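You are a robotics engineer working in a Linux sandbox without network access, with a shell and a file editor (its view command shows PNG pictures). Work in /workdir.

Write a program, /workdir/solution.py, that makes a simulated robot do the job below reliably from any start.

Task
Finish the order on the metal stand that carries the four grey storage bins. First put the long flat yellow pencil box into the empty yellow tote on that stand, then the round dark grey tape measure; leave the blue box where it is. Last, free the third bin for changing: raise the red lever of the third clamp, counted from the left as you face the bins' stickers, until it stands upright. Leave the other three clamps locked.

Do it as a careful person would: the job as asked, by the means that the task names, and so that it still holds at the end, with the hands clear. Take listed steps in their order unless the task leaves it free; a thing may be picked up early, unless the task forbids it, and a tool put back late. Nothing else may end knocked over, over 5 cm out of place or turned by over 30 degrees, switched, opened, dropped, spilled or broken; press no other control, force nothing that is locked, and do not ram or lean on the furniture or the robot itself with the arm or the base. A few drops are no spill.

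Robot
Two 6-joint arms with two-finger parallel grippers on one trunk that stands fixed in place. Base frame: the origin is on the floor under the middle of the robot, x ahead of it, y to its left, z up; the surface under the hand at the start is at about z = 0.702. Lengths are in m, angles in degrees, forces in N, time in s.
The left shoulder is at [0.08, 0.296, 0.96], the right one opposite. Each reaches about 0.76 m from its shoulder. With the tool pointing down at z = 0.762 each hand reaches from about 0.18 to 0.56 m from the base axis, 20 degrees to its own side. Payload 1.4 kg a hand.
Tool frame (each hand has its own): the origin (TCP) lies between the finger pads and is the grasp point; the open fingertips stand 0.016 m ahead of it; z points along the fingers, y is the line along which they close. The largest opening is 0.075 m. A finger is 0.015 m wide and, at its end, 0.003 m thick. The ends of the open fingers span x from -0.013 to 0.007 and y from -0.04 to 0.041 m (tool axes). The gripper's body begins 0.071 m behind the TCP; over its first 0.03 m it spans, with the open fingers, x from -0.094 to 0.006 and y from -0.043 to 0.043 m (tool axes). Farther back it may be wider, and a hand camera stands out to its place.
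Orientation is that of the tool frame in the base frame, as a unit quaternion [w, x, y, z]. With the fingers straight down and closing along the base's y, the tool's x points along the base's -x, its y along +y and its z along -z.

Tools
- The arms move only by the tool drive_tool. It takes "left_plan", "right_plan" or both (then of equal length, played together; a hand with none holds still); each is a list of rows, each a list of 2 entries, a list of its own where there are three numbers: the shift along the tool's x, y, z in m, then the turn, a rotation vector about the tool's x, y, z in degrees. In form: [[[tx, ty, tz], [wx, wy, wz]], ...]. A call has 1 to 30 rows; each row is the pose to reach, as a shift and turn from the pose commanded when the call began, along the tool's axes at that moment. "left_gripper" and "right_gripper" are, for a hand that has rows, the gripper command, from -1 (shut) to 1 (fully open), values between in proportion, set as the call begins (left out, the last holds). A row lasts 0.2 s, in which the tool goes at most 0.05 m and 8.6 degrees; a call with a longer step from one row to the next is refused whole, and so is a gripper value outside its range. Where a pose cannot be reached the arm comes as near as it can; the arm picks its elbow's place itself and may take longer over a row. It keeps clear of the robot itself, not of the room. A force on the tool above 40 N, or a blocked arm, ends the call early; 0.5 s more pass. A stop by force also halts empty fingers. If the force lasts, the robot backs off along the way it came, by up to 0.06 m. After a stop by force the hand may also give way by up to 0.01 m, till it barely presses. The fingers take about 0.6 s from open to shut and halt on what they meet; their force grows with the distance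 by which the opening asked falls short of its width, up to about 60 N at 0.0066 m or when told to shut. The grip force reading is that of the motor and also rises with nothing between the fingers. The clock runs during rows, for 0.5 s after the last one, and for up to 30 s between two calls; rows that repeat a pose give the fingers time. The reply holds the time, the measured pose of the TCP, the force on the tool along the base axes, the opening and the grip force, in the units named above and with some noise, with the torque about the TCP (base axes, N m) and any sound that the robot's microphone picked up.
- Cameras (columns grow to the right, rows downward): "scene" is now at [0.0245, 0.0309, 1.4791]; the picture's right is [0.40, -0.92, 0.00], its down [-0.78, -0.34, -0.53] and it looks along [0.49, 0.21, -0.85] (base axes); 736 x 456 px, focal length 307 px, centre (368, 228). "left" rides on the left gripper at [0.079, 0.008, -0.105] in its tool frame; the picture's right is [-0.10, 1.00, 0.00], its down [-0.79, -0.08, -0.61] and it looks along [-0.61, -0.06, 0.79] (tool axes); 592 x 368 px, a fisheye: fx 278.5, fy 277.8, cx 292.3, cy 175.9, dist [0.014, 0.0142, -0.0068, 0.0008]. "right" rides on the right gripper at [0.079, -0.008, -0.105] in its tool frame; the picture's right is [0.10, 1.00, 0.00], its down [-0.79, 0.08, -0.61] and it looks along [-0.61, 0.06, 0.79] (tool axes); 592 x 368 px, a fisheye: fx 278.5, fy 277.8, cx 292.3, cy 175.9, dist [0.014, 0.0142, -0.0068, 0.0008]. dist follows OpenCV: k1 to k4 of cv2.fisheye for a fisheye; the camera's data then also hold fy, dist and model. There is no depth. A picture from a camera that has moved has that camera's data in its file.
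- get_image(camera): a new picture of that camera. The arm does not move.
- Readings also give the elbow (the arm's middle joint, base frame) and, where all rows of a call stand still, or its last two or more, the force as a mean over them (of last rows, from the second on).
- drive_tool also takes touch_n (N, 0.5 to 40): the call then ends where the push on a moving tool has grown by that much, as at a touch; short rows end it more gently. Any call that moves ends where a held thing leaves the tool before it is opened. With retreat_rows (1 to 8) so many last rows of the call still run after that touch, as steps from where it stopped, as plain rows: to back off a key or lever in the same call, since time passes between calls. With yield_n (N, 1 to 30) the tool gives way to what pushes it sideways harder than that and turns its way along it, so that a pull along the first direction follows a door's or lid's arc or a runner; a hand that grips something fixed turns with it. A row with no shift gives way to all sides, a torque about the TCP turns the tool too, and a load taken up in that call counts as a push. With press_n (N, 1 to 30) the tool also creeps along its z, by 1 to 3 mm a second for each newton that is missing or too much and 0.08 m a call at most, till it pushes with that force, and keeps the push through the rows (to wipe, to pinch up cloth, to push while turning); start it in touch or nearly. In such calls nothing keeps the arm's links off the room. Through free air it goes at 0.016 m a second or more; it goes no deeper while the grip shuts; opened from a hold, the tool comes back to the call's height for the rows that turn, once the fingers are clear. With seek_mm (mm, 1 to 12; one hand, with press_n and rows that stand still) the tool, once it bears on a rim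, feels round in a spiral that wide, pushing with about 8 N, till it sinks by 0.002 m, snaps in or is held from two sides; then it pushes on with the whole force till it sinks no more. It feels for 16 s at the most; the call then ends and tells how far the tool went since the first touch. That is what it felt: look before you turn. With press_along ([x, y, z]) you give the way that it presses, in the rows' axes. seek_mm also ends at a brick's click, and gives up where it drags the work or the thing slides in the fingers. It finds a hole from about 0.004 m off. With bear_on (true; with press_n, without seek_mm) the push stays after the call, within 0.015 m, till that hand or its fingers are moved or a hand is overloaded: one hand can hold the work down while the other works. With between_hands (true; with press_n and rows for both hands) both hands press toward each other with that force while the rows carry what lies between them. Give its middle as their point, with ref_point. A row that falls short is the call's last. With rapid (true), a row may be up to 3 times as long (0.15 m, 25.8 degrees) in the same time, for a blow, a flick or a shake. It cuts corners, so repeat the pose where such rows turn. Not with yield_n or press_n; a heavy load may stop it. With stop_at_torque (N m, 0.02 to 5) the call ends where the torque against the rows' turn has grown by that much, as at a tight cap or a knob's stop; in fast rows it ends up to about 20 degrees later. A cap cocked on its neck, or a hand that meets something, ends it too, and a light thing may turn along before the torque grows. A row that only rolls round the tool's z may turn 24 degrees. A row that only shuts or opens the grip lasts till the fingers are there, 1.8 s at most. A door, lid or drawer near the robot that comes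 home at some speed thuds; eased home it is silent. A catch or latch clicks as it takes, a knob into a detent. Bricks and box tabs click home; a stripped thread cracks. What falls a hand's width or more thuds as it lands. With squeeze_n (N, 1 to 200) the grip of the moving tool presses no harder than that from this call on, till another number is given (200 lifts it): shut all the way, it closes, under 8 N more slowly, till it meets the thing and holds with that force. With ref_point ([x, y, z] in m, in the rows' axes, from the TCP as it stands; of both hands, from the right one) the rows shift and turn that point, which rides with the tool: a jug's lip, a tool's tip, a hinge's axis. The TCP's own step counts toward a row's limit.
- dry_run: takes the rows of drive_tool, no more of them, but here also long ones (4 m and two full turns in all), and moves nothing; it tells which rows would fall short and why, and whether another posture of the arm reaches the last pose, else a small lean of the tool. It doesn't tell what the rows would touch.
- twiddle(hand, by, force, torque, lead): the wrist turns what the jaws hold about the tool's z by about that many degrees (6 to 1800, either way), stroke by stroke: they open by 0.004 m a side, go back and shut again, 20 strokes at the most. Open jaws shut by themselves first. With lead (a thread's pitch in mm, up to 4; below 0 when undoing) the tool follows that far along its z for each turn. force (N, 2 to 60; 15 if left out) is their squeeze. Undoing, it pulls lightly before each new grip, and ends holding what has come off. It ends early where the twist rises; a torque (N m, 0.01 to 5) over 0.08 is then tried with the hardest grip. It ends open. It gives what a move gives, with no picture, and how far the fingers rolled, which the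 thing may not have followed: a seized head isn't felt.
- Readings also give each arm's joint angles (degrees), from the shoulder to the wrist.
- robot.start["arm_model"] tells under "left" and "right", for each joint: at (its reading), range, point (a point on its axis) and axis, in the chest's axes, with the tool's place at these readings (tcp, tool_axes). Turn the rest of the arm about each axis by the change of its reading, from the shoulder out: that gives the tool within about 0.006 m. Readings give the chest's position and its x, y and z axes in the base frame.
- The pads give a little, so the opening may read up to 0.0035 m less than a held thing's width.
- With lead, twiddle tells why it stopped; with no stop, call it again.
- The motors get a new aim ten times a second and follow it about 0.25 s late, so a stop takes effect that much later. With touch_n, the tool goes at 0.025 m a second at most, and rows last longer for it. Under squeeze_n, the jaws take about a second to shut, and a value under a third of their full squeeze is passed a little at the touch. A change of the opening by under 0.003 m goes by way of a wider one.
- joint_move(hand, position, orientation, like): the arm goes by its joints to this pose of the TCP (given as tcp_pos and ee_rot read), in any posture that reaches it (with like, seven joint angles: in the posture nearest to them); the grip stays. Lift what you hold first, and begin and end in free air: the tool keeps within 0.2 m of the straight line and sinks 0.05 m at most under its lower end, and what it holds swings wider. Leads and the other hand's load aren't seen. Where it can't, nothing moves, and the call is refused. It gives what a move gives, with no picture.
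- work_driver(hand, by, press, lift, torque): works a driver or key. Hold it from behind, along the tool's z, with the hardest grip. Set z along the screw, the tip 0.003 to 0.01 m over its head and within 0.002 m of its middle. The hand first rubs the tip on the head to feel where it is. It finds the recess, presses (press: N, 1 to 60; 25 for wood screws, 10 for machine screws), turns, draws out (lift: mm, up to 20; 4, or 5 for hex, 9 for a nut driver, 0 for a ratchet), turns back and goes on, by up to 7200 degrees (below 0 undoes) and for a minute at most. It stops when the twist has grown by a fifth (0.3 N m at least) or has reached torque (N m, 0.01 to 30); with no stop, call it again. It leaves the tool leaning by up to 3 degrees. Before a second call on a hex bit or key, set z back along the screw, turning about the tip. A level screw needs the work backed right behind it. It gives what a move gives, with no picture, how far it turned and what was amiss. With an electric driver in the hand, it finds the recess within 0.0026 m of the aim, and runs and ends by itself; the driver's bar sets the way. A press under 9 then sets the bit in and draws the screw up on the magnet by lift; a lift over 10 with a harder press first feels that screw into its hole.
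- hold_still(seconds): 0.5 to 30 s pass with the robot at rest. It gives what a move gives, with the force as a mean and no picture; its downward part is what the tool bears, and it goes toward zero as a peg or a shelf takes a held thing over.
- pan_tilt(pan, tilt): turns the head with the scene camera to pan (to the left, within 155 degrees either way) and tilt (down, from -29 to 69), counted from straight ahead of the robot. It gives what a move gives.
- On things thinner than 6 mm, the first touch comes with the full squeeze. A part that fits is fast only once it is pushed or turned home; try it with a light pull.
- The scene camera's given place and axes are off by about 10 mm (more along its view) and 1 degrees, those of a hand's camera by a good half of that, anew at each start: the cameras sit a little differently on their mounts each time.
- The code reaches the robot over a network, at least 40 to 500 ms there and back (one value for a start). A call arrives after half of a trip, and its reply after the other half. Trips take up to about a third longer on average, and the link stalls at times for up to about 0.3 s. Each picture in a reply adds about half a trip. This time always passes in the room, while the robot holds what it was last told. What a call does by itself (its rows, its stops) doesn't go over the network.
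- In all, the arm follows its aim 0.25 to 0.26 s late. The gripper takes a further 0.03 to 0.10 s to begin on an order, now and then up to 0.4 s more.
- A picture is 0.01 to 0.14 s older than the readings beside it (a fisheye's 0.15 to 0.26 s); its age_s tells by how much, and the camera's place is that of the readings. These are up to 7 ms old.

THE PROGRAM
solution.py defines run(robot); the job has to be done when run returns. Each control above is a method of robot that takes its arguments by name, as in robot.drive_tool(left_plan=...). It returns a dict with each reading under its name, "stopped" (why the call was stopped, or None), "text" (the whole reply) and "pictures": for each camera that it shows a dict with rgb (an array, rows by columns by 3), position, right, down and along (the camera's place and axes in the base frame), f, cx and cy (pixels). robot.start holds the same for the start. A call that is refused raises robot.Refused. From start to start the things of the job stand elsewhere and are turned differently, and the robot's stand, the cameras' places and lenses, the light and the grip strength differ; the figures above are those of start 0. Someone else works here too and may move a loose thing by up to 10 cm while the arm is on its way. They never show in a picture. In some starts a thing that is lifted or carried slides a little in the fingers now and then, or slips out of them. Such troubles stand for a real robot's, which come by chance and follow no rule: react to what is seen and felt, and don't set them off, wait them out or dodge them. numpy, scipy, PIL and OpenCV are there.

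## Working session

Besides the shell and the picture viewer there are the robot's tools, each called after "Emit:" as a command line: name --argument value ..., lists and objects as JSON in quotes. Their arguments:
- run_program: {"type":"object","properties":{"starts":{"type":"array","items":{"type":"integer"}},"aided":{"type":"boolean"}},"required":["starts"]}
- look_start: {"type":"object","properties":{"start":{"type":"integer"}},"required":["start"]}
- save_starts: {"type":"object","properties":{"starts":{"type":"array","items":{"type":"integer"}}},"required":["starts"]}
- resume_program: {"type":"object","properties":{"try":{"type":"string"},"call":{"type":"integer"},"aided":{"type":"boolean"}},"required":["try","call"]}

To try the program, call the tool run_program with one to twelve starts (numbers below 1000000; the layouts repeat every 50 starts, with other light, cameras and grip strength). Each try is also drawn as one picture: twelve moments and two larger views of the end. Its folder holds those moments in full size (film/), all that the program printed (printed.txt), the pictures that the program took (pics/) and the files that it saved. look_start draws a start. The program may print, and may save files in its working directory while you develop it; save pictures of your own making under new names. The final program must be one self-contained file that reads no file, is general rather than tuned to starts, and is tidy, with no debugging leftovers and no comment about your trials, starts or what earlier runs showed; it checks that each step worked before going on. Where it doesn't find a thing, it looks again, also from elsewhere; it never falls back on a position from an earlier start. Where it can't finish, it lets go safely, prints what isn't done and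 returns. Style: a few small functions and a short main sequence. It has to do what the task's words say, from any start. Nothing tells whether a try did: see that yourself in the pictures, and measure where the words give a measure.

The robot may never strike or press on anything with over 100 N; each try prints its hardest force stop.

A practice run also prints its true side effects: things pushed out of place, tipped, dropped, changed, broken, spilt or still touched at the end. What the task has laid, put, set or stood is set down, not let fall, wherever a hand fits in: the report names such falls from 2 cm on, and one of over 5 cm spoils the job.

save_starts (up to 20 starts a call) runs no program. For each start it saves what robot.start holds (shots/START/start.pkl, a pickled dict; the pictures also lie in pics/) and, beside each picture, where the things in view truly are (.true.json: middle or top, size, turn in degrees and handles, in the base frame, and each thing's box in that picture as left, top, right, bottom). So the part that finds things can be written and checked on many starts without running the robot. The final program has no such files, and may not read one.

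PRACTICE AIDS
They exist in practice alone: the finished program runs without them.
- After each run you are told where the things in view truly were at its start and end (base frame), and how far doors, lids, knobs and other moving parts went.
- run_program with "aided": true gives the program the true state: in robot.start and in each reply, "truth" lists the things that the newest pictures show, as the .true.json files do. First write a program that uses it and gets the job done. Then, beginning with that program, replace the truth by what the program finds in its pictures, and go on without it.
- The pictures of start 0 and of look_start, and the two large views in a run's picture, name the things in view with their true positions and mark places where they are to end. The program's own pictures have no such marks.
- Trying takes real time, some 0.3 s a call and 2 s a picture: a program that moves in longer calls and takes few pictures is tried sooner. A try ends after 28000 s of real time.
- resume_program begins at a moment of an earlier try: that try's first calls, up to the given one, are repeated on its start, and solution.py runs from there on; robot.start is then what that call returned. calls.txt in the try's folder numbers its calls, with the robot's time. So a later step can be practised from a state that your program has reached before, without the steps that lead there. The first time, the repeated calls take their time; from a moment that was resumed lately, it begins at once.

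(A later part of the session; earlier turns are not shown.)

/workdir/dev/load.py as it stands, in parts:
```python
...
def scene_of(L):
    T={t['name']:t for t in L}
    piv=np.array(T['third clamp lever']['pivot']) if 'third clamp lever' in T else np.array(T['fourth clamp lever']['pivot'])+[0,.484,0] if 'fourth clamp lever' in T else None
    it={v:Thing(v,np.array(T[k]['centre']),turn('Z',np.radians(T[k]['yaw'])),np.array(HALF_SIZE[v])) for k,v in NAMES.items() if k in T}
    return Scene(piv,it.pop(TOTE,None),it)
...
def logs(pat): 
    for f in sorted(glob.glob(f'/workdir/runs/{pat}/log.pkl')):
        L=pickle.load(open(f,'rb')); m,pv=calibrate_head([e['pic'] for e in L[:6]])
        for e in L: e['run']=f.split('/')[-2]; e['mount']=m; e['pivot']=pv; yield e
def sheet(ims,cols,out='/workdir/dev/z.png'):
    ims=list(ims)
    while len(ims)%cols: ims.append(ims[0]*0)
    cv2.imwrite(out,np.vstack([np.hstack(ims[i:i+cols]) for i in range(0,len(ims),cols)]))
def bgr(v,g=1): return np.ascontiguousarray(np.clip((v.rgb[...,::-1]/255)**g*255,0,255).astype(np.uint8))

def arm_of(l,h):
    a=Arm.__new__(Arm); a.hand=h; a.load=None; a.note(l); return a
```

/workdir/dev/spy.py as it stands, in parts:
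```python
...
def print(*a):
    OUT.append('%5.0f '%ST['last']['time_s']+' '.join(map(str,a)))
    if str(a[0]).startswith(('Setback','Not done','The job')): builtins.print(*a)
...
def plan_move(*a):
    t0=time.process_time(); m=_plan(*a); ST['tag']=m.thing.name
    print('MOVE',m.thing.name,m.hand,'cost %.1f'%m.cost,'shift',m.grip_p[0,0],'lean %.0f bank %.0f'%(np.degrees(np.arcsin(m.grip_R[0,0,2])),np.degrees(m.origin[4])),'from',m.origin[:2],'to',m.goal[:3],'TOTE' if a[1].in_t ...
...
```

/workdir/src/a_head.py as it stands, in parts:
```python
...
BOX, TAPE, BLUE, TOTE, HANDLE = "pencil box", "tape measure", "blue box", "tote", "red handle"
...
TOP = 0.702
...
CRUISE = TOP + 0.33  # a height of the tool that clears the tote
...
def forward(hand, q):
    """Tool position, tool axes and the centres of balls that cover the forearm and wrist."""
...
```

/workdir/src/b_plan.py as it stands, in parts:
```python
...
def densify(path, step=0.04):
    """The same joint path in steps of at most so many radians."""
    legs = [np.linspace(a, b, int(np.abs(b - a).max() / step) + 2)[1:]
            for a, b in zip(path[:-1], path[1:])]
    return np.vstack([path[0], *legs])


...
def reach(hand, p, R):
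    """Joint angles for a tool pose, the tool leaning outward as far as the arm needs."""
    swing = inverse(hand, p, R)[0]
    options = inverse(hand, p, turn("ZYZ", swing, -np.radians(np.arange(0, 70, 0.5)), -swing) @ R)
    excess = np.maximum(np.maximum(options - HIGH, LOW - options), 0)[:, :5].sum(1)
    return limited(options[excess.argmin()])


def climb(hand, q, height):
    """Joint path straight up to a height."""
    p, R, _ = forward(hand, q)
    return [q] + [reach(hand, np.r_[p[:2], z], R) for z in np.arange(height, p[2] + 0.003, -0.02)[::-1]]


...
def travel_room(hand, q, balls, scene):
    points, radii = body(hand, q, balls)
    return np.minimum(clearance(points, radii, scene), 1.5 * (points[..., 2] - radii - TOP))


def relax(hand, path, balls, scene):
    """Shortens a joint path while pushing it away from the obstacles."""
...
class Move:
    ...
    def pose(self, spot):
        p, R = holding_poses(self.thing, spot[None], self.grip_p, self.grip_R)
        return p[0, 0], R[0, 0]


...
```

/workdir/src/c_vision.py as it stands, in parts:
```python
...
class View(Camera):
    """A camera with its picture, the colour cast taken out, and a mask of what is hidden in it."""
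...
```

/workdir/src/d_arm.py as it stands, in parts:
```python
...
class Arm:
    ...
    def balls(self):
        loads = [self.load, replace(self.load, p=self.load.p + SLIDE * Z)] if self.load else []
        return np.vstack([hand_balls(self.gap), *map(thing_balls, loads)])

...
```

Emit:
run_program --starts '[0,1,5,15,17,18,20,21,22,23,24,25]' --aided true

```text
start 0: the program ran to its end; ended at 319 s after 207 calls; force stops 0; side effects: none; picture: runs/016_start0/film.png
truly, at the start (base frame, m): pencil box middle [0.628, -0.231, 0.714], turned -58.0 degrees; spare tote middle [0.535, 0.202, 0.822], turned -147.0 degrees; tape measure middle [0.469, -0.118, 0.735], turned -21.0 degrees; third clamp lever middle [0.69, -0.122, 0.743], turned to -0.0 degrees (shut 0.0, open 100.0); stationery box middle [0.52, -0.388, 0.724], turned -90.0 degrees; fourth clamp lever middle [0.69, -0.606, 0.743], turned to -0.0 degrees (shut 0.0, open 100.0)
truly, at the end (base frame, m): pencil box middle [0.521, 0.175, 0.718], turned 143.0 degrees; spare tote middle [0.535, 0.202, 0.822], turned -147.0 degrees; tape measure middle [0.525, 0.295, 0.739], turned 98.0 degrees; third clamp lever middle [0.773, -0.122, 0.787], turned to 99.3 degrees (shut 0.0, open 100.0)
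truly, parts that move: third clamp lever turns from 0 (shut) to 100 (open) degrees: -0 at the start, -0 to 99.3 on the way, 99.3 at the end; fourth clamp lever turns from 0 (shut) to 100 (open) degrees: -0 at the start, -0 to -0 on the way, -0 at the end; third clamp plunger slides from -1 (shut) to 24 (open) mm: 0.4 at the start, 0.3 to 21.8 on the way, 21.8 at the end; third clamp tip slides from 0 (shut) to 5 (open) mm: 2 at the start, -0 to 2.1 on the way, -0 at the end; fourth clamp plunger slides from -1 (shut) to 24 (open) mm: 0.4 at the start, 0.4 to 0.4 on the way, 0.4 at the end; fourth clamp tip slides from 0 (shut) to 5 (open) mm: 2 at the start, 2 to 2 on the way, 2 at the end; second clamp lever turns from 0 (shut) to 100 (open) degrees: -0 at the start, -0 to -0 on the way, -0 at the end; second clamp plunger slides from -1 (shut) to 24 (open) mm: 0.4 at the start, 0.4 to 0.4 on the way, 0.4 at the end
Setback: the pencil box slipped out of the fingers
The job is done.

start 1: the program ran to its end; ended at 298 s after 150 calls; force stops 0; side effects: none; picture: runs/016_start1/film.png
truly, at the start (base frame, m): pencil box middle [0.551, -0.14, 0.714], turned -160.0 degrees; spare tote middle [0.543, 0.207, 0.822], turned 100.0 degrees; tape measure middle [0.396, -0.074, 0.735], turned 113.0 degrees; third clamp lever middle [0.64, -0.022, 0.743], turned to -0.0 degrees (shut 0.0, open 100.0); stationery box middle [0.511, -0.32, 0.724], turned -90.0 degrees; fourth clamp lever middle [0.64, -0.506, 0.743], turned to -0.0 degrees (shut 0.0, open 100.0)
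truly, at the end (base frame, m): pencil box middle [0.563, 0.224, 0.718], turned 176.0 degrees; spare tote middle [0.543, 0.207, 0.822], turned 100.0 degrees; tape measure middle [0.519, 0.161, 0.739], turned -155.0 degrees; third clamp lever middle [0.723, -0.022, 0.787], turned to 99.2 degrees (shut 0.0, open 100.0)
truly, parts that move: third clamp lever turns from 0 (shut) to 100 (open) degrees: -0 at the start, -0 to 99.2 on the way, 99.2 at the end; fourth clamp lever turns from 0 (shut) to 100 (open) degrees: -0 at the start, -0 to -0 on the way, -0 at the end; third clamp plunger slides from -1 (shut) to 24 (open) mm: 0.4 at the start, 0.4 to 21.8 on the way, 21.8 at the end; third clamp tip slides from 0 (shut) to 5 (open) mm: 2 at the start, -0 to 2 on the way, -0 at the end; fourth clamp plunger slides from -1 (shut) to 24 (open) mm: 0.4 at the start, 0.4 to 0.4 on the way, 0.4 at the end; fourth clamp tip slides from 0 (shut) to 5 (open) mm: 2 at the start, 2 to 2 on the way, 2 at the end; second clamp lever turns from 0 (shut) to 100 (open) degrees: -0 at the start, -0 to -0 on the way, -0 at the end
The job is done.

start 5: the program ran to its end; ended at 298 s after 186 calls; force stops 0; side effects: none; picture: runs/016_start5/film.png
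truly, at the start (base frame, m): pencil box middle [0.568, -0.192, 0.714], turned 160.0 degrees; spare tote middle [0.542, 0.342, 0.822], turned 67.0 degrees; tape measure middle [0.437, -0.052, 0.735], turned -170.0 degrees; third clamp lever middle [0.64, -0.022, 0.743], turned to -0.0 degrees (shut 0.0, open 100.0); stationery box middle [0.51, -0.32, 0.724], turned -90.0 degrees; fourth clamp lever middle [0.64, -0.506, 0.743], turned to -0.0 degrees (shut 0.0, open 100.0); fourth clamp plunger middle [0.747, -0.506, 0.73], slid to 0.0004 (shut -0.001, open 0.024)
truly, at the end (base frame, m): pencil box middle [0.533, 0.328, 0.718], turned 170.0 degrees; spare tote middle [0.542, 0.342, 0.822], turned 67.0 degrees; tape measure middle [0.491, 0.414, 0.739], turned -56.0 degrees; third clamp lever middle [0.723, -0.022, 0.787], turned to 99.2 degrees (shut 0.0, open 100.0)
truly, parts that move: third clamp lever turns from 0 (shut) to 100 (open) degrees: -0 at the start, -0 to 99.2 on the way, 99.2 at the end; fourth clamp lever turns from 0 (shut) to 100 (open) degrees: -0 at the start, -0 to -0 on the way, -0 at the end; fourth clamp plunger slides from -1 (shut) to 24 (open) mm: 0.4 at the start, 0.4 to 0.4 on the way, 0.4 at the end; third clamp tip slides from 0 (shut) to 5 (open) mm: 2 at the start, -0 to 2 on the way, -0 at the end; fourth clamp tip slides from 0 (shut) to 5 (open) mm: 2 at the start, 2 to 2 on the way, 2 at the end; third clamp plunger slides from -1 (shut) to 24 (open) mm: 0.4 at the start, 0.4 to 21.8 on the way, 21.8 at the end
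The job is done.

start 15: the program ran to its end; ended at 347 s after 223 calls; force stops 0; side effects: none; picture: runs/016_start15/film.png
truly, at the start (base frame, m): pencil box middle [0.443, -0.25, 0.714], turned -110.0 degrees; spare tote middle [0.514, 0.226, 0.822], turned -107.0 degrees; tape measure middle [0.503, -0.08, 0.735], turned -171.0 degrees; third clamp lever middle [0.64, -0.072, 0.743], turned to -0.0 degrees (shut 0.0, open 100.0); stationery box middle [0.555, -0.37, 0.724], turned -90.0 degrees; fourth clamp lever middle [0.64, -0.556, 0.743], turned to -0.0 degrees (shut 0.0, open 100.0); third clamp plunger middle [0.747, -0.072, 0.73], slid to 0.0004 (shut -0.001, open 0.024)
truly, at the end (base frame, m): pencil box middle [0.523, 0.198, 0.718], turned 179.0 degrees; spare tote middle [0.514, 0.226, 0.822], turned -107.0 degrees; tape measure middle [0.446, 0.275, 0.739], turned -33.0 degrees; third clamp lever middle [0.723, -0.072, 0.787], turned to 99.2 degrees (shut 0.0, open 100.0)
truly, parts that move: third clamp lever turns from 0 (shut) to 100 (open) degrees: -0 at the start, -0 to 99.2 on the way, 99.2 at the end; fourth clamp lever turns from 0 (shut) to 100 (open) degrees: -0 at the start, -0 to -0 on the way, -0 at the end; third clamp plunger slides from -1 (shut) to 24 (open) mm: 0.4 at the start, 0.4 to 21.8 on the way, 21.8 at the end; third clamp tip slides from 0 (shut) to 5 (open) mm: 2 at the start, -0 to 2 on the way, -0 at the end; fourth clamp plunger slides from -1 (shut) to 24 (open) mm: 0.4 at the start, 0.4 to 0.4 on the way, 0.4 at the end
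Setback: no clear way for the arm
The job is done.

start 17: the program ran to its end; ended at 309 s after 181 calls; force stops 0; side effects: none; picture: runs/016_start17/film.png
truly, at the start (base frame, m): pencil box middle [0.511, -0.154, 0.714], turned -33.0 degrees; spare tote middle [0.533, 0.183, 0.822], turned 35.0 degrees; tape measure middle [0.343, -0.134, 0.735], turned -74.0 degrees; third clamp lever middle [0.64, -0.122, 0.743], turned to -0.0 degrees (shut 0.0, open 100.0); stationery box middle [0.434, -0.42, 0.724], turned -90.0 degrees; fourth clamp lever middle [0.64, -0.606, 0.743], turned to -0.0 degrees (shut 0.0, open 100.0); third clamp plunger middle [0.747, -0.122, 0.73], slid to 0.0004 (shut -0.001, open 0.024)
truly, at the end (base frame, m): pencil box middle [0.534, 0.152, 0.718], turned -44.0 degrees; spare tote middle [0.533, 0.183, 0.822], turned 35.0 degrees; tape measure middle [0.512, 0.264, 0.739], turned -74.0 degrees; third clamp lever middle [0.723, -0.122, 0.787], turned to 99.2 degrees (shut 0.0, open 100.0); stationery box middle [0.434, -0.42, 0.724], turned -90.0 degrees
truly, parts that move: third clamp lever turns from 0 (shut) to 100 (open) degrees: -0 at the start, -0 to 99.2 on the way, 99.2 at the end; fourth clamp lever turns from 0 (shut) to 100 (open) degrees: -0 at the start, -0 to -0 on the way, -0 at the end; third clamp plunger slides from -1 (shut) to 24 (open) mm: 0.4 at the start, 0.4 to 21.7 on the way, 21.7 at the end; third clamp tip slides from 0 (shut) to 5 (open) mm: 2 at the start, -0 to 2 on the way, -0 at the end; second clamp plunger slides from -1 (shut) to 24 (open) mm: 0.4 at the start, 0.4 to 0.4 on the way, 0.4 at the end; second clamp tip slides from 0 (shut) to 5 (open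) mm: 2 at the start, 2 to 2 on the way, 2 at the end
The job is done.

start 18: the program ran to its end; ended at 328 s after 185 calls; force stops 0; side effects: none; picture: runs/016_start18/film.png
truly, at the start (base frame, m): pencil box middle [0.474, -0.362, 0.714], turned 175.0 degrees; spare tote middle [0.53, 0.176, 0.822], turned 157.0 degrees; tape measure middle [0.5, -0.246, 0.735], turned -132.0 degrees; third clamp lever middle [0.69, -0.122, 0.743], turned to -0.0 degrees (shut 0.0, open 100.0); stationery box middle [0.52, -0.473, 0.724], turned -90.0 degrees; fourth clamp lever middle [0.69, -0.606, 0.743], turned to -0.0 degrees (shut 0.0, open 100.0)
truly, at the end (base frame, m): pencil box middle [0.525, 0.2, 0.718], turned -126.0 degrees; spare tote middle [0.53, 0.176, 0.822], turned 157.0 degrees; tape measure middle [0.553, 0.109, 0.739], turned 99.0 degrees; third clamp lever middle [0.773, -0.122, 0.788], turned to 99.1 degrees (shut 0.0, open 100.0)
truly, parts that move: third clamp lever turns from 0 (shut) to 100 (open) degrees: -0 at the start, -0 to 99.1 on the way, 99.1 at the end; fourth clamp lever turns from 0 (shut) to 100 (open) degrees: -0 at the start, -0 to -0 on the way, -0 at the end; third clamp plunger slides from -1 (shut) to 24 (open) mm: 0.4 at the start, 0.3 to 21.7 on the way, 21.7 at the end; fourth clamp plunger slides from -1 (shut) to 24 (open) mm: 0.4 at the start, 0.4 to 0.4 on the way, 0.4 at the end; third clamp tip slides from 0 (shut) to 5 (open) mm: 2 at the start, -0 to 2.1 on the way, -0 at the end; fourth clamp tip slides from 0 (shut) to 5 (open) mm: 2 at the start, 2 to 2 on the way, 2 at the end
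The job is done.

start 20: the program ran to its end; ended at 885 s after 614 calls; force stops 0; side effects: none; picture: runs/016_start20/film.png
truly, at the start (base frame, m): pencil box middle [0.582, -0.12, 0.714], turned 86.0 degrees; spare tote middle [0.584, 0.323, 0.822], turned 80.0 degrees; tape measure middle [0.38, 0.057, 0.735], turned -139.0 degrees; third clamp lever middle [0.64, -0.022, 0.743], turned to -0.0 degrees (shut 0.0, open 100.0); stationery box middle [0.47, -0.246, 0.724], turned -90.0 degrees; fourth clamp lever middle [0.64, -0.506, 0.743], turned to -0.0 degrees (shut 0.0, open 100.0); third clamp plunger middle [0.747, -0.022, 0.73], slid to 0.0004 (shut -0.001, open 0.024); fourth clamp plunger middle [0.747, -0.506, 0.73], slid to 0.0004 (shut -0.001, open 0.024)
truly, at the end (base frame, m): pencil box middle [0.599, 0.303, 0.718], turned -172.0 degrees; spare tote middle [0.584, 0.323, 0.822], turned 81.0 degrees; tape measure middle [0.389, 0.06, 0.735], turned -97.0 degrees; third clamp lever middle [0.64, -0.022, 0.743], turned to -0.0 degrees (shut 0.0, open 100.0)
truly, parts that move: third clamp lever turns from 0 (shut) to 100 (open) degrees: -0 at the start, -0 to -0 on the way, -0 at the end; fourth clamp lever turns from 0 (shut) to 100 (open) degrees: -0 at the start, -0 to -0 on the way, -0 at the end; third clamp plunger slides from -1 (shut) to 24 (open) mm: 0.4 at the start, 0.4 to 0.4 on the way, 0.4 at the end; fourth clamp plunger slides from -1 (shut) to 24 (open) mm: 0.4 at the start, 0.4 to 0.4 on the way, 0.4 at the end; third clamp tip slides from 0 (shut) to 5 (open) mm: 2 at the start, 2 to 2 on the way, 2 at the end; fourth clamp tip slides from 0 (shut) to 5 (open) mm: 2 at the start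, 2 to 2 on the way, 2 at the end
Setback: no clear way for the arm
Setback: no clear way for the arm
Setback: no clear way for the arm
Setback: no clear way for the arm
Setback: no clear way for the arm
Setback: no clear way for the arm
Setback: no clear way for the arm
Setback: no clear way for the arm
Setback: no clear way for the arm
Setback: no clear way for the arm
Setback: no clear way for the arm
Setback: no clear way for the arm
Not done: put the tape measure into the tote; raise the third clamp's lever

start 21: the program ran to its end; ended at 514 s after 325 calls; force stops 0; side effects: none; picture: runs/016_start21/film.png
truly, at the start (base frame, m): pencil box middle [0.611, -0.2, 0.714], turned -180.0 degrees; spare tote middle [0.62, 0.143, 0.822], turned -88.0 degrees; tape measure middle [0.478, -0.103, 0.735], turned 111.0 degrees; third clamp lever middle [0.69, -0.072, 0.743], turned to -0.0 degrees (shut 0.0, open 100.0); stationery box middle [0.603, -0.37, 0.724], turned -90.0 degrees; fourth clamp lever middle [0.69, -0.556, 0.743], turned to -0.0 degrees (shut 0.0, open 100.0); second clamp lever middle [0.69, 0.404, 0.743], turned to -0.0 degrees (shut 0.0, open 100.0)
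truly, at the end (base frame, m): pencil box middle [0.637, 0.159, 0.718], turned 165.0 degrees; spare tote middle [0.62, 0.143, 0.822], turned -88.0 degrees; tape measure middle [0.515, 0.106, 0.739], turned 59.0 degrees; third clamp lever middle [0.773, -0.072, 0.787], turned to 99.2 degrees (shut 0.0, open 100.0)
truly, parts that move: third clamp lever turns from 0 (shut) to 100 (open) degrees: -0 at the start, -0 to 99.2 on the way, 99.2 at the end; fourth clamp lever turns from 0 (shut) to 100 (open) degrees: -0 at the start, -0 to -0 on the way, -0 at the end; second clamp lever turns from 0 (shut) to 100 (open) degrees: -0 at the start, -0 to -0 on the way, -0 at the end; third clamp tip slides from 0 (shut) to 5 (open) mm: 2 at the start, -0 to 2 on the way, -0 at the end; third clamp plunger slides from -1 (shut) to 24 (open) mm: 0.4 at the start, 0.4 to 21.8 on the way, 21.8 at the end; fourth clamp plunger slides from -1 (shut) to 24 (open) mm: 0.4 at the start, 0.4 to 0.4 on the way, 0.4 at the end; fourth clamp tip slides from 0 (shut) to 5 (open) mm: 2 at the start, 2 to 2 on the way, 2 at the end; second clamp tip slides from 0 (shut) to 5 (open) mm: 2 at the start, 2 to 2 on the way, 2 at the end
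Setback: the tape measure slipped out of the fingers
Setback: the pencil box slipped out of the fingers
Setback: the pencil box slipped out of the fingers
Setback: the tape measure slipped out of the fingers
Setback: the tape measure slipped out of the fingers
The job is done.

start 22: the program ran to its end; ended at 419 s after 272 calls; force stops 0; side effects: none; picture: runs/016_start22/film.png
truly, at the start (base frame, m): pencil box middle [0.543, -0.237, 0.714], turned 24.0 degrees; spare tote middle [0.483, 0.202, 0.822], turned -148.0 degrees; tape measure middle [0.527, -0.065, 0.735], turned 146.0 degrees; third clamp lever middle [0.64, -0.072, 0.743], turned to -0.0 degrees (shut 0.0, open 100.0); stationery box middle [0.549, -0.37, 0.724], turned -90.0 degrees; fourth clamp lever middle [0.64, -0.556, 0.743], turned to -0.0 degrees (shut 0.0, open 100.0); third clamp plunger middle [0.747, -0.072, 0.73], slid to 0.0004 (shut -0.001, open 0.024)
truly, at the end (base frame, m): pencil box middle [0.508, 0.196, 0.718], turned -78.0 degrees; spare tote middle [0.483, 0.202, 0.822], turned -148.0 degrees; tape measure middle [0.42, 0.246, 0.739], turned -47.0 degrees; third clamp lever middle [0.723, -0.072, 0.787], turned to 99.3 degrees (shut 0.0, open 100.0)
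truly, parts that move: third clamp lever turns from 0 (shut) to 100 (open) degrees: -0 at the start, -0 to 99.3 on the way, 99.3 at the end; fourth clamp lever turns from 0 (shut) to 100 (open) degrees: -0 at the start, -0 to -0 on the way, -0 at the end; third clamp plunger slides from -1 (shut) to 24 (open) mm: 0.4 at the start, 0.4 to 21.8 on the way, 21.8 at the end; third clamp tip slides from 0 (shut) to 5 (open) mm: 2 at the start, 0 to 2 on the way, -0 at the end; fourth clamp plunger slides from -1 (shut) to 24 (open) mm: 0.4 at the start, 0.4 to 0.4 on the way, 0.4 at the end; fourth clamp tip slides from 0 (shut) to 5 (open) mm: 2 at the start, 2 to 2 on the way, 2 at the end; second clamp tip slides from 0 (shut) to 5 (open) mm: 2 at the start, 2 to 2 on the way, 2 at the end; second clamp lever turns from 0 (shut) to 100 (open) degrees: -0 at the start, -0 to -0 on the way, -0 at the end
The job is done.

start 23: the program ran to its end; ended at 249 s after 152 calls; force stops 0; side effects: none; picture: runs/016_start23/film.png
truly, at the start (base frame, m): pencil box middle [0.625, -0.276, 0.714], turned 112.0 degrees; spare tote middle [0.559, 0.225, 0.822], turned 63.0 degrees; tape measure middle [0.422, -0.134, 0.735], turned -122.0 degrees; third clamp lever middle [0.69, -0.072, 0.743], turned to -0.0 degrees (shut 0.0, open 100.0); stationery box middle [0.52, -0.434, 0.724], turned -90.0 degrees; fourth clamp lever middle [0.69, -0.556, 0.743], turned to -0.0 degrees (shut 0.0, open 100.0)
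truly, at the end (base frame, m): pencil box middle [0.567, 0.197, 0.718], turned -12.0 degrees; spare tote middle [0.559, 0.225, 0.822], turned 63.0 degrees; tape measure middle [0.507, 0.28, 0.739], turned 128.0 degrees; third clamp lever middle [0.773, -0.072, 0.788], turned to 99.1 degrees (shut 0.0, open 100.0)
truly, parts that move: third clamp lever turns from 0 (shut) to 100 (open) degrees: -0 at the start, -0 to 99.1 on the way, 99.1 at the end; fourth clamp lever turns from 0 (shut) to 100 (open) degrees: -0 at the start, -0 to -0 on the way, -0 at the end; third clamp plunger slides from -1 (shut) to 24 (open) mm: 0.4 at the start, 0.3 to 21.7 on the way, 21.7 at the end; third clamp tip slides from 0 (shut) to 5 (open) mm: 2 at the start, -0 to 2.1 on the way, -0 at the end; fourth clamp plunger slides from -1 (shut) to 24 (open) mm: 0.4 at the start, 0.4 to 0.4 on the way, 0.4 at the end; fourth clamp tip slides from 0 (shut) to 5 (open) mm: 2 at the start, 2 to 2 on the way, 2 at the end
The job is done.

start 24: the program ran to its end; ended at 180 s after 113 calls; force stops 0; side effects: none; picture: runs/016_start24/film.png
truly, at the start (base frame, m): pencil box middle [0.478, -0.353, 0.714], turned -8.0 degrees; spare tote middle [0.507, 0.064, 0.822], turned -20.0 degrees; tape measure middle [0.54, -0.22, 0.735], turned 152.0 degrees; stationery box middle [0.52, -0.468, 0.724], turned -90.0 degrees; fourth clamp lever middle [0.69, -0.556, 0.743], turned to -0.0 degrees (shut 0.0, open 100.0); second clamp lever middle [0.69, 0.404, 0.743], turned to -0.0 degrees (shut 0.0, open 100.0)
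truly, at the end (base frame, m): pencil box middle [0.511, 0.074, 0.718], turned 55.0 degrees; spare tote middle [0.507, 0.064, 0.822], turned -20.0 degrees; tape measure middle [0.495, -0.054, 0.75], turned -57.0 degrees; third clamp lever middle [0.773, -0.072, 0.787], turned to 99.2 degrees (shut 0.0, open 100.0)
truly, parts that move: fourth clamp lever turns from 0 (shut) to 100 (open) degrees: -0 at the start, -0 to -0 on the way, -0 at the end; second clamp lever turns from 0 (shut) to 100 (open) degrees: -0 at the start, -0 to -0 on the way, -0 at the end; fourth clamp plunger slides from -1 (shut) to 24 (open) mm: 0.4 at the start, 0.4 to 0.4 on the way, 0.4 at the end; fourth clamp tip slides from 0 (shut) to 5 (open) mm: 2 at the start, 2 to 2 on the way, 2 at the end; third clamp lever turns from 0 (shut) to 100 (open) degrees: -0 at the start, -0 to 99.2 on the way, 99.2 at the end; third clamp plunger slides from -1 (shut) to 24 (open) mm: 0.4 at the start, 0.4 to 21.8 on the way, 21.8 at the end; third clamp tip slides from 0 (shut) to 5 (open) mm: 2 at the start, -0 to 2 on the way, -0 at the end; second clamp plunger slides from -1 (shut) to 24 (open) mm: 0.4 at the start, 0.4 to 0.4 on the way, 0.4 at the end
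The job is done.

start 25: the program ran to its end; ended at 321 s after 179 calls; force stops 0; side effects: none; picture: runs/016_start25/film.png
truly, at the start (base frame, m): pencil box middle [0.486, -0.336, 0.714], turned -174.0 degrees; spare tote middle [0.526, 0.188, 0.822], turned 39.0 degrees; tape measure middle [0.441, -0.166, 0.735], turned 119.0 degrees; third clamp lever middle [0.64, -0.122, 0.743], turned to -0.0 degrees (shut 0.0, open 100.0); stationery box middle [0.47, -0.478, 0.724], turned -90.0 degrees; fourth clamp lever middle [0.64, -0.606, 0.743], turned to -0.0 degrees (shut 0.0, open 100.0); third clamp plunger middle [0.747, -0.122, 0.73], slid to 0.0004 (shut -0.001, open 0.024)
truly, at the end (base frame, m): pencil box middle [0.531, 0.156, 0.718], turned 142.0 degrees; spare tote middle [0.526, 0.188, 0.822], turned 39.0 degrees; tape measure middle [0.506, 0.262, 0.739], turned 112.0 degrees; third clamp lever middle [0.723, -0.122, 0.787], turned to 99.2 degrees (shut 0.0, open 100.0)
truly, parts that move: third clamp lever turns from 0 (shut) to 100 (open) degrees: -0 at the start, -0 to 99.2 on the way, 99.2 at the end; fourth clamp lever turns from 0 (shut) to 100 (open) degrees: -0 at the start, -0 to -0 on the way, -0 at the end; third clamp plunger slides from -1 (shut) to 24 (open) mm: 0.4 at the start, 0.4 to 21.8 on the way, 21.8 at the end; third clamp tip slides from 0 (shut) to 5 (open) mm: 2 at the start, -0 to 2 on the way, -0 at the end; fourth clamp plunger slides from -1 (shut) to 24 (open) mm: 0.4 at the start, 0.4 to 0.4 on the way, 0.4 at the end; fourth clamp tip slides from 0 (shut) to 5 (open) mm: 2 at the start, 2 to 2 on the way, 2 at the end
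The job is done.
```

```bash
cd /workdir; grep -v "anchor\|settle pick\|  #" runs/016_start20/out.txt | sed -n 8,20p | cut -c1-150; echo; grep -v "anchor\|settle\|  #" runs/016_start21/out.txt | cut -c1-190 | head -40; grep -h HANDLE runs/016*/out.txt | cut -c16- | paste - - | column -t
```

```text
  101      load [10.  0.  2.] tilt 21
  106      settle set_down 2/1
  130 MOVE tape measure left cost 1.2 shift 0.0 lean -28 bank 0 from [0.378 0.057] to [0.49  0.383 0.707] TOTE 1s
  148   gap 0.0318 z 0.743 lag [ 1. -2.  4.]
  151      load [ 4. -6.  6.] tilt 2
  157      load [ 0. -3.  0.] tilt 27
  163      load [ 1. -2. -2.] tilt 46
  166      load [ 1. -2. -2.] tilt 46
  173      settle set_down -1/0
  181 Setback: no clear way for the arm
  190 MOVE tape measure left cost 1.2 shift 0.0 lean -28 bank 0 from [0.389 0.057] to [0.49  0.383 0.707] TOTE 1s
  209   gap 0.0319 z 0.738 lag [ 1. -2.  2.]
  212      load [8. 0. 3.] tilt 1

   24 MOVE tape measure right cost 0.3 shift 0.0 lean -14 bank 0 from [ 0.475 -0.101] to [ 0.439 -0.27   0.702]  3s
   46   gap 0.0323 z 0.734 lag [1. 3. 4.]
   48      load [-1. -1. -5.] tilt 3
   51    ! ['stopped in row 7 (right hand): the held thing left the tool; the commanded pose is now the measured one']
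   54 Setback: the tape measure slipped out of the fingers
   61 MOVE tape measure right cost 0.2 shift 0.0 lean 0 bank 0 from [ 0.467 -0.111] to [ 0.439 -0.27   0.702]  3s
   83   gap 0.0323 z 0.734 lag [4. 1. 4.]
   86      load [-0.  0. -5.] tilt 3
  110 MOVE pencil box right cost 8.2 shift 0.0 lean 21 bank 0 from [ 0.61  -0.201] to [ 0.499 -0.11   0.702]  1s
  128   gap 0.0586 z 0.716 lag [ 5.  0. 13.]
  131      load [ 3.  0. -3.] tilt 3
  134    ! ['stopped in row 8 (right hand): the held thing left the tool; the commanded pose is now the measured one']
  137 Setback: the pencil box slipped out of the fingers
  144 MOVE pencil box left cost 7.6 shift -0.02 lean 35 bank -5 from [ 0.545 -0.133] to [0.666 0.145 0.707] TOTE 1s
  170   gap 0.0586 z 0.727 lag [-0. -1. -3.]
  173      load [ 5. -3.  7.] tilt 2
  176    ! ['stopped in row 9 (left hand): the held thing left the tool; the commanded pose is now the measured one']
  179 Setback: the pencil box slipped out of the fingers
  189 MOVE pencil box right cost 8.0 shift 0.0 lean 14 bank 0 from [ 0.576 -0.164] to [ 0.499 -0.11   0.702]  1s
  211   gap 0.0582 z 0.718 lag [ 4. -2.  4.]
  214      load [2. 1. 5.] tilt 1
  234 MOVE pencil box left cost 4.7 shift 0.0 lean 28 bank 0 from [ 0.499 -0.11 ] to [0.641 0.159 0.707] TOTE 1s
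  258   gap 0.0591 z 0.721 lag [ 5. -8. 21.]
  261      load [ 3. -3.  2.] tilt 4
  266      load [ 7. -4.  3.] tilt 21
  292 MOVE tape measure right cost 6.5 shift 0.0 lean 0 bank 0 from [ 0.439 -0.263] to [ 0.439 -0.11   0.702]  1s
  311   gap 0.032 z 0.737 lag [2. 0. 4.]
  316 Setback: the tape measure slipped out of the fingers
  325 MOVE tape measure right cost 6.5 shift 0.0 lean 0 bank 0 from [ 0.425 -0.264] to [ 0.439 -0.11   0.702]  1s
  345   gap 0.0324 z 0.734 lag [3. 0. 3.]
  350 Setback: the tape measure slipped out of the fingers
  359 MOVE tape measure right cost 6.6 shift 0.0 lean 0 bank 0 from [ 0.411 -0.265] to [ 0.439 -0.11   0.702]  1s
  376   gap 0.0322 z 0.737 lag [1. 1. 3.]
  379      load [-3. -1. -2.] tilt 1
  402 MOVE tape measure left cost 3.2 shift 0.0 lean -21 bank 0 from [ 0.443 -0.105] to [0.518 0.11  0.707] TOTE 1s
  428   gap 0.0321 z 0.730 lag [-0. -3.  2.]
  432      load [-10.   8.  17.] tilt 3
  442      load [-3.  2. 24.] tilt 21
  472   intote: ['pencil box', 'tape measure']
  485   gap 0.0001 z 1.045 lag [ 0. -1. -1.]bash: column: command not found
```

```bash
cd /workdir && grep -h -B2 intote runs/016*/out.txt | grep "#" | sed 's/true.*//' | cut -c13- | paste - -; cat > /tmp/a.py <<'E'
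exec(open('/workdir/dev/load.py').read())
sheet([cv2.resize(bgr(View(e['pic']),.8),None,fx=.7,fy=.7) for e in logs('016*') if 'extra' in e['tag']],4)
E
python3 /tmp/a.py
```

```text
l penc 0.80 d[-8.  0.  0.] -6 	l tape 0.71 d[ 2. -4.  4.] -4 
l penc 0.84 d[ 1. -8.  9.] -2 	l tape 0.51 d[ 1. -6.  5.] 2 
l penc 0.75 d[-16.   4.   6.] -2 	l tape 0.81 d[-10.   7.  -6.] -2 
l penc 0.45 NONE	l tape 0.67 d[-19.  -0.  -4.] 2 
l penc 0.46 d[-42.   7.   3.] -2 	l tape 0.86 d[-23.  -7.   2.] -0 
l penc 0.92 d[ 4. -6.  5.] 2* 	l tape 0.69 d[  4. -23.   8.] 3 
l penc 0.50 d[-11.  66.  12.] 4 	l tape 0.62 d[3. 1. 7.] 7 
l penc 0.76 d[-9. -3.  1.] 1 	l tape 0.80 d[-6. -8.  4.] -0 
l penc 0.71 d[ 3. 21.  7.] -3 	l tape 0.70 d[-4. 27.  2.] -4 
l penc 0.75 d[-17.   8.   0.] 1 	l tape 0.75 d[-16.   6.  -7.] -1 
l penc 0.73 d[-12.  12.  30.] 2* 	l tape 0.84 d[-7. -1. -8.] 3 
```

View /workdir/dev/z.png

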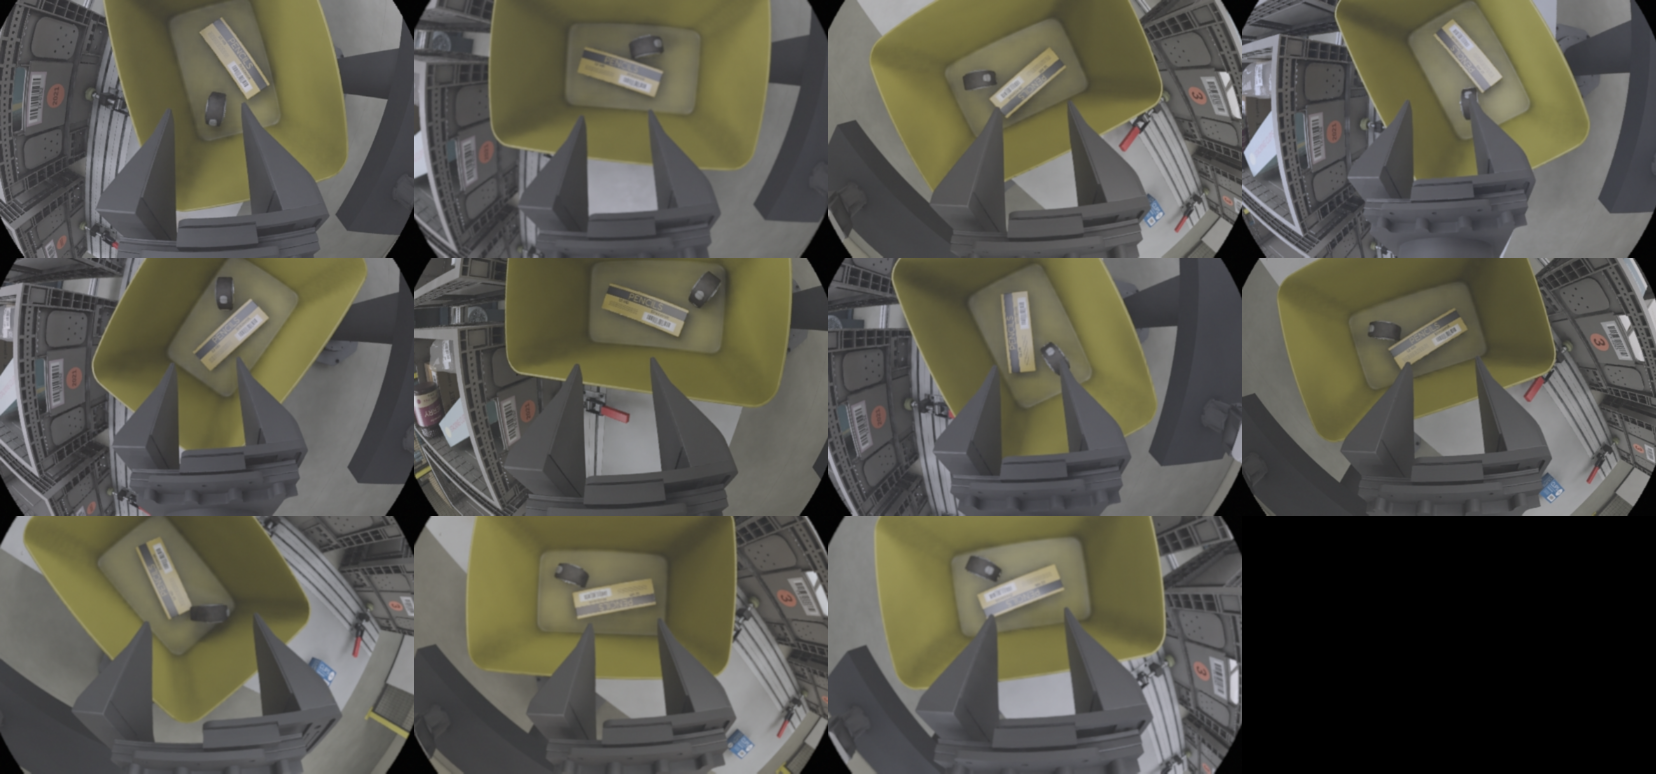

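```bash
cd /workdir && grep -h HANDLE runs/016*/out.txt | cut -c16- | paste - - ; grep -B7 "no clear" runs/016_start15/out.txt | grep -v settle | head -3; grep MOVE runs/016_start15/out.txt; cat > /tmp/a.py <<'E'
exec(open('/workdir/dev/load.py').read())
L=list(logs('016_start20')); e=[e for e in L if 126<e['last']['time_s']<131][-1]
sc=scene_of(e['T'].values()); m=plan_move(TAPE,sc,None); print(m.goal,m.cost); h=m.hand
a=arm_of(e['last'],h); a.load=replace(sc.items.pop(TAPE),p=-m.grip_p[0]@m.grip_R[0],R=m.grip_R[0].T); a.gap=.032
p,R=m.pose(m.goal); s=reach(h,np.r_[p[:2],CRUISE],R); g=reach(h,p+.06*Z,R); balls=a.balls()
for height in (0,TOP+.18,TOP+.36):
    raw=densify(np.array(climb(h,s,height)+climb(h,g,height)[::-1])); path=relax(h,raw,balls,sc); room=travel_room(h,path,balls,sc)
    print(travel_room(h,raw,balls,sc).min())
    for q,ro in list(zip(path,room))[::len(path)//6]: print(np.degrees(q).round(),forward(h,q)[0],ro.min().round(3),ro.argmin())
print(room[-1].min())
E
python3 /tmp/a.py
```

```text
[ 7.  3. -1.] -4 true -0.0	[ 1. -5.  2.] 106 true 99.3
[-1.  1.  0.] -1 true -0.0	[-1. -7. -2.] 99 true 99.2
[ 3.  1. -1.] 2 true -0.0	[ 1. -5.  1.] 100 true 99.2
[-2. -2.  1.] 8 true -0.0	[ 3. -7. 10.] 95 true 99.2
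[ 4.  4. -1.] 1 true -0.0	[2. 1. 5.] 99 true 99.1
[ 9.  1. -1.] -6 true -0.0	[-1. -3. -2.] 105 true 99.2
[-4.  1.  1.] 5 true -0.0	[ 2. -8.  6.] 94 true 99.3
[ 4.  2. -1.] 2 true -0.0	[ 1. -4.  4.] 97 true 99.1
[-6.  1.  2.] 8 true -0.0	[ 6.  1. 18.] 96 true 99.2
[ 5. -5. -1.] -2 true -0.0	[-1. -5. -2.] 105 true 99.2
[ 1. -7.  0.] -13 true -0.0	[ -9.  -6. -12.] 114 true 99.2
  191      load [  2.   1. -13.] tilt 9
  197      load [ 3. -3. -8.] tilt 34
  202      anchor [-4. -2. -6.] [-4. -1. -6.]
   24 MOVE pencil box right cost 5.4 shift 0.0 lean 0 bank 0 from [ 0.443 -0.251] to [ 0.409 -0.16   0.702]  2s
   66 MOVE pencil box left cost 2.3 shift 0.0 lean 28 bank 0 from [ 0.408 -0.164] to [0.528 0.201 0.707] TOTE 2s
  121 MOVE tape measure right cost 3.6 shift 0.0 lean 7 bank 0 from [ 0.501 -0.081] to [ 0.469 -0.085  0.702]  1s
  168 MOVE tape measure left cost 2.9 shift 0.0 lean -35 bank -9 from [ 0.472 -0.083] to [0.427 0.297 0.707] TOTE 1s
  239 MOVE tape measure left cost 0.6 shift 0.0 lean -21 bank 0 from [ 0.47  -0.083] to [0.447 0.275 0.707] TOTE 1s
[0.492 0.383 0.707 5.341 0.    0.308] 2.5316358522685425
0.01843066663562984
[ 0. 35. 50. 82. 17. 52.] [0.492 0.383 1.032] 0.039 29
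[-6. 36. 44. 80. 10. 42.] [0.519 0.311 1.046] 0.093 33
[-12.  37.  38.  76.   4.  36.] [0.54  0.234 1.065] 0.054 29
[-18.  41.  37.  74.  -3.  32.] [0.54  0.155 1.043] 0.05 29
[-22.  48.  38.  75.  -4.  34.] [0.532 0.127 0.974] 0.055 30
[-20.  55.  41.  75.   0.  37.] [0.53  0.161 0.898] 0.019 24
[-9. 61. 46. 76.  9. 46.] [0.523 0.289 0.842] -0.029 16
0.01843066663562984
[ 0. 35. 50. 82. 17. 52.] [0.492 0.383 1.032] 0.039 29
[-1. 40. 49. 82. 13. 49.] [0.503 0.363 0.995] 0.054 29
[-1. 46. 48. 81. 12. 47.] [0.51  0.36  0.956] 0.055 29
[-0. 52. 46. 81. 10. 44.] [0.511 0.36  0.914] 0.054 16
[-0. 57. 46. 80. 11. 44.] [0.51  0.361 0.877] 0.049 16
[-0. 62. 48. 79. 14. 49.] [0.502 0.372 0.837] 0.032 8
0.01843066663562984
[ 0. 35. 50. 82. 17. 52.] [0.492 0.383 1.032] 0.039 29
[-1. 40. 49. 82. 14. 50.] [0.501 0.362 0.999] 0.055 29
[-1. 44. 48. 82. 13. 49.] [0.507 0.361 0.968] 0.054 29
[-1. 49. 47. 81. 11. 47.] [0.51  0.36  0.937] 0.054 29
[ 0. 53. 46. 81. 10. 44.] [0.512 0.36  0.906] 0.053 16
[-0. 58. 45. 80. 11. 44.] [0.511 0.361 0.875] 0.049 16
[-0. 62. 48. 79. 14. 49.] [0.503 0.372 0.836] 0.032 8
0.01843066663562984
```

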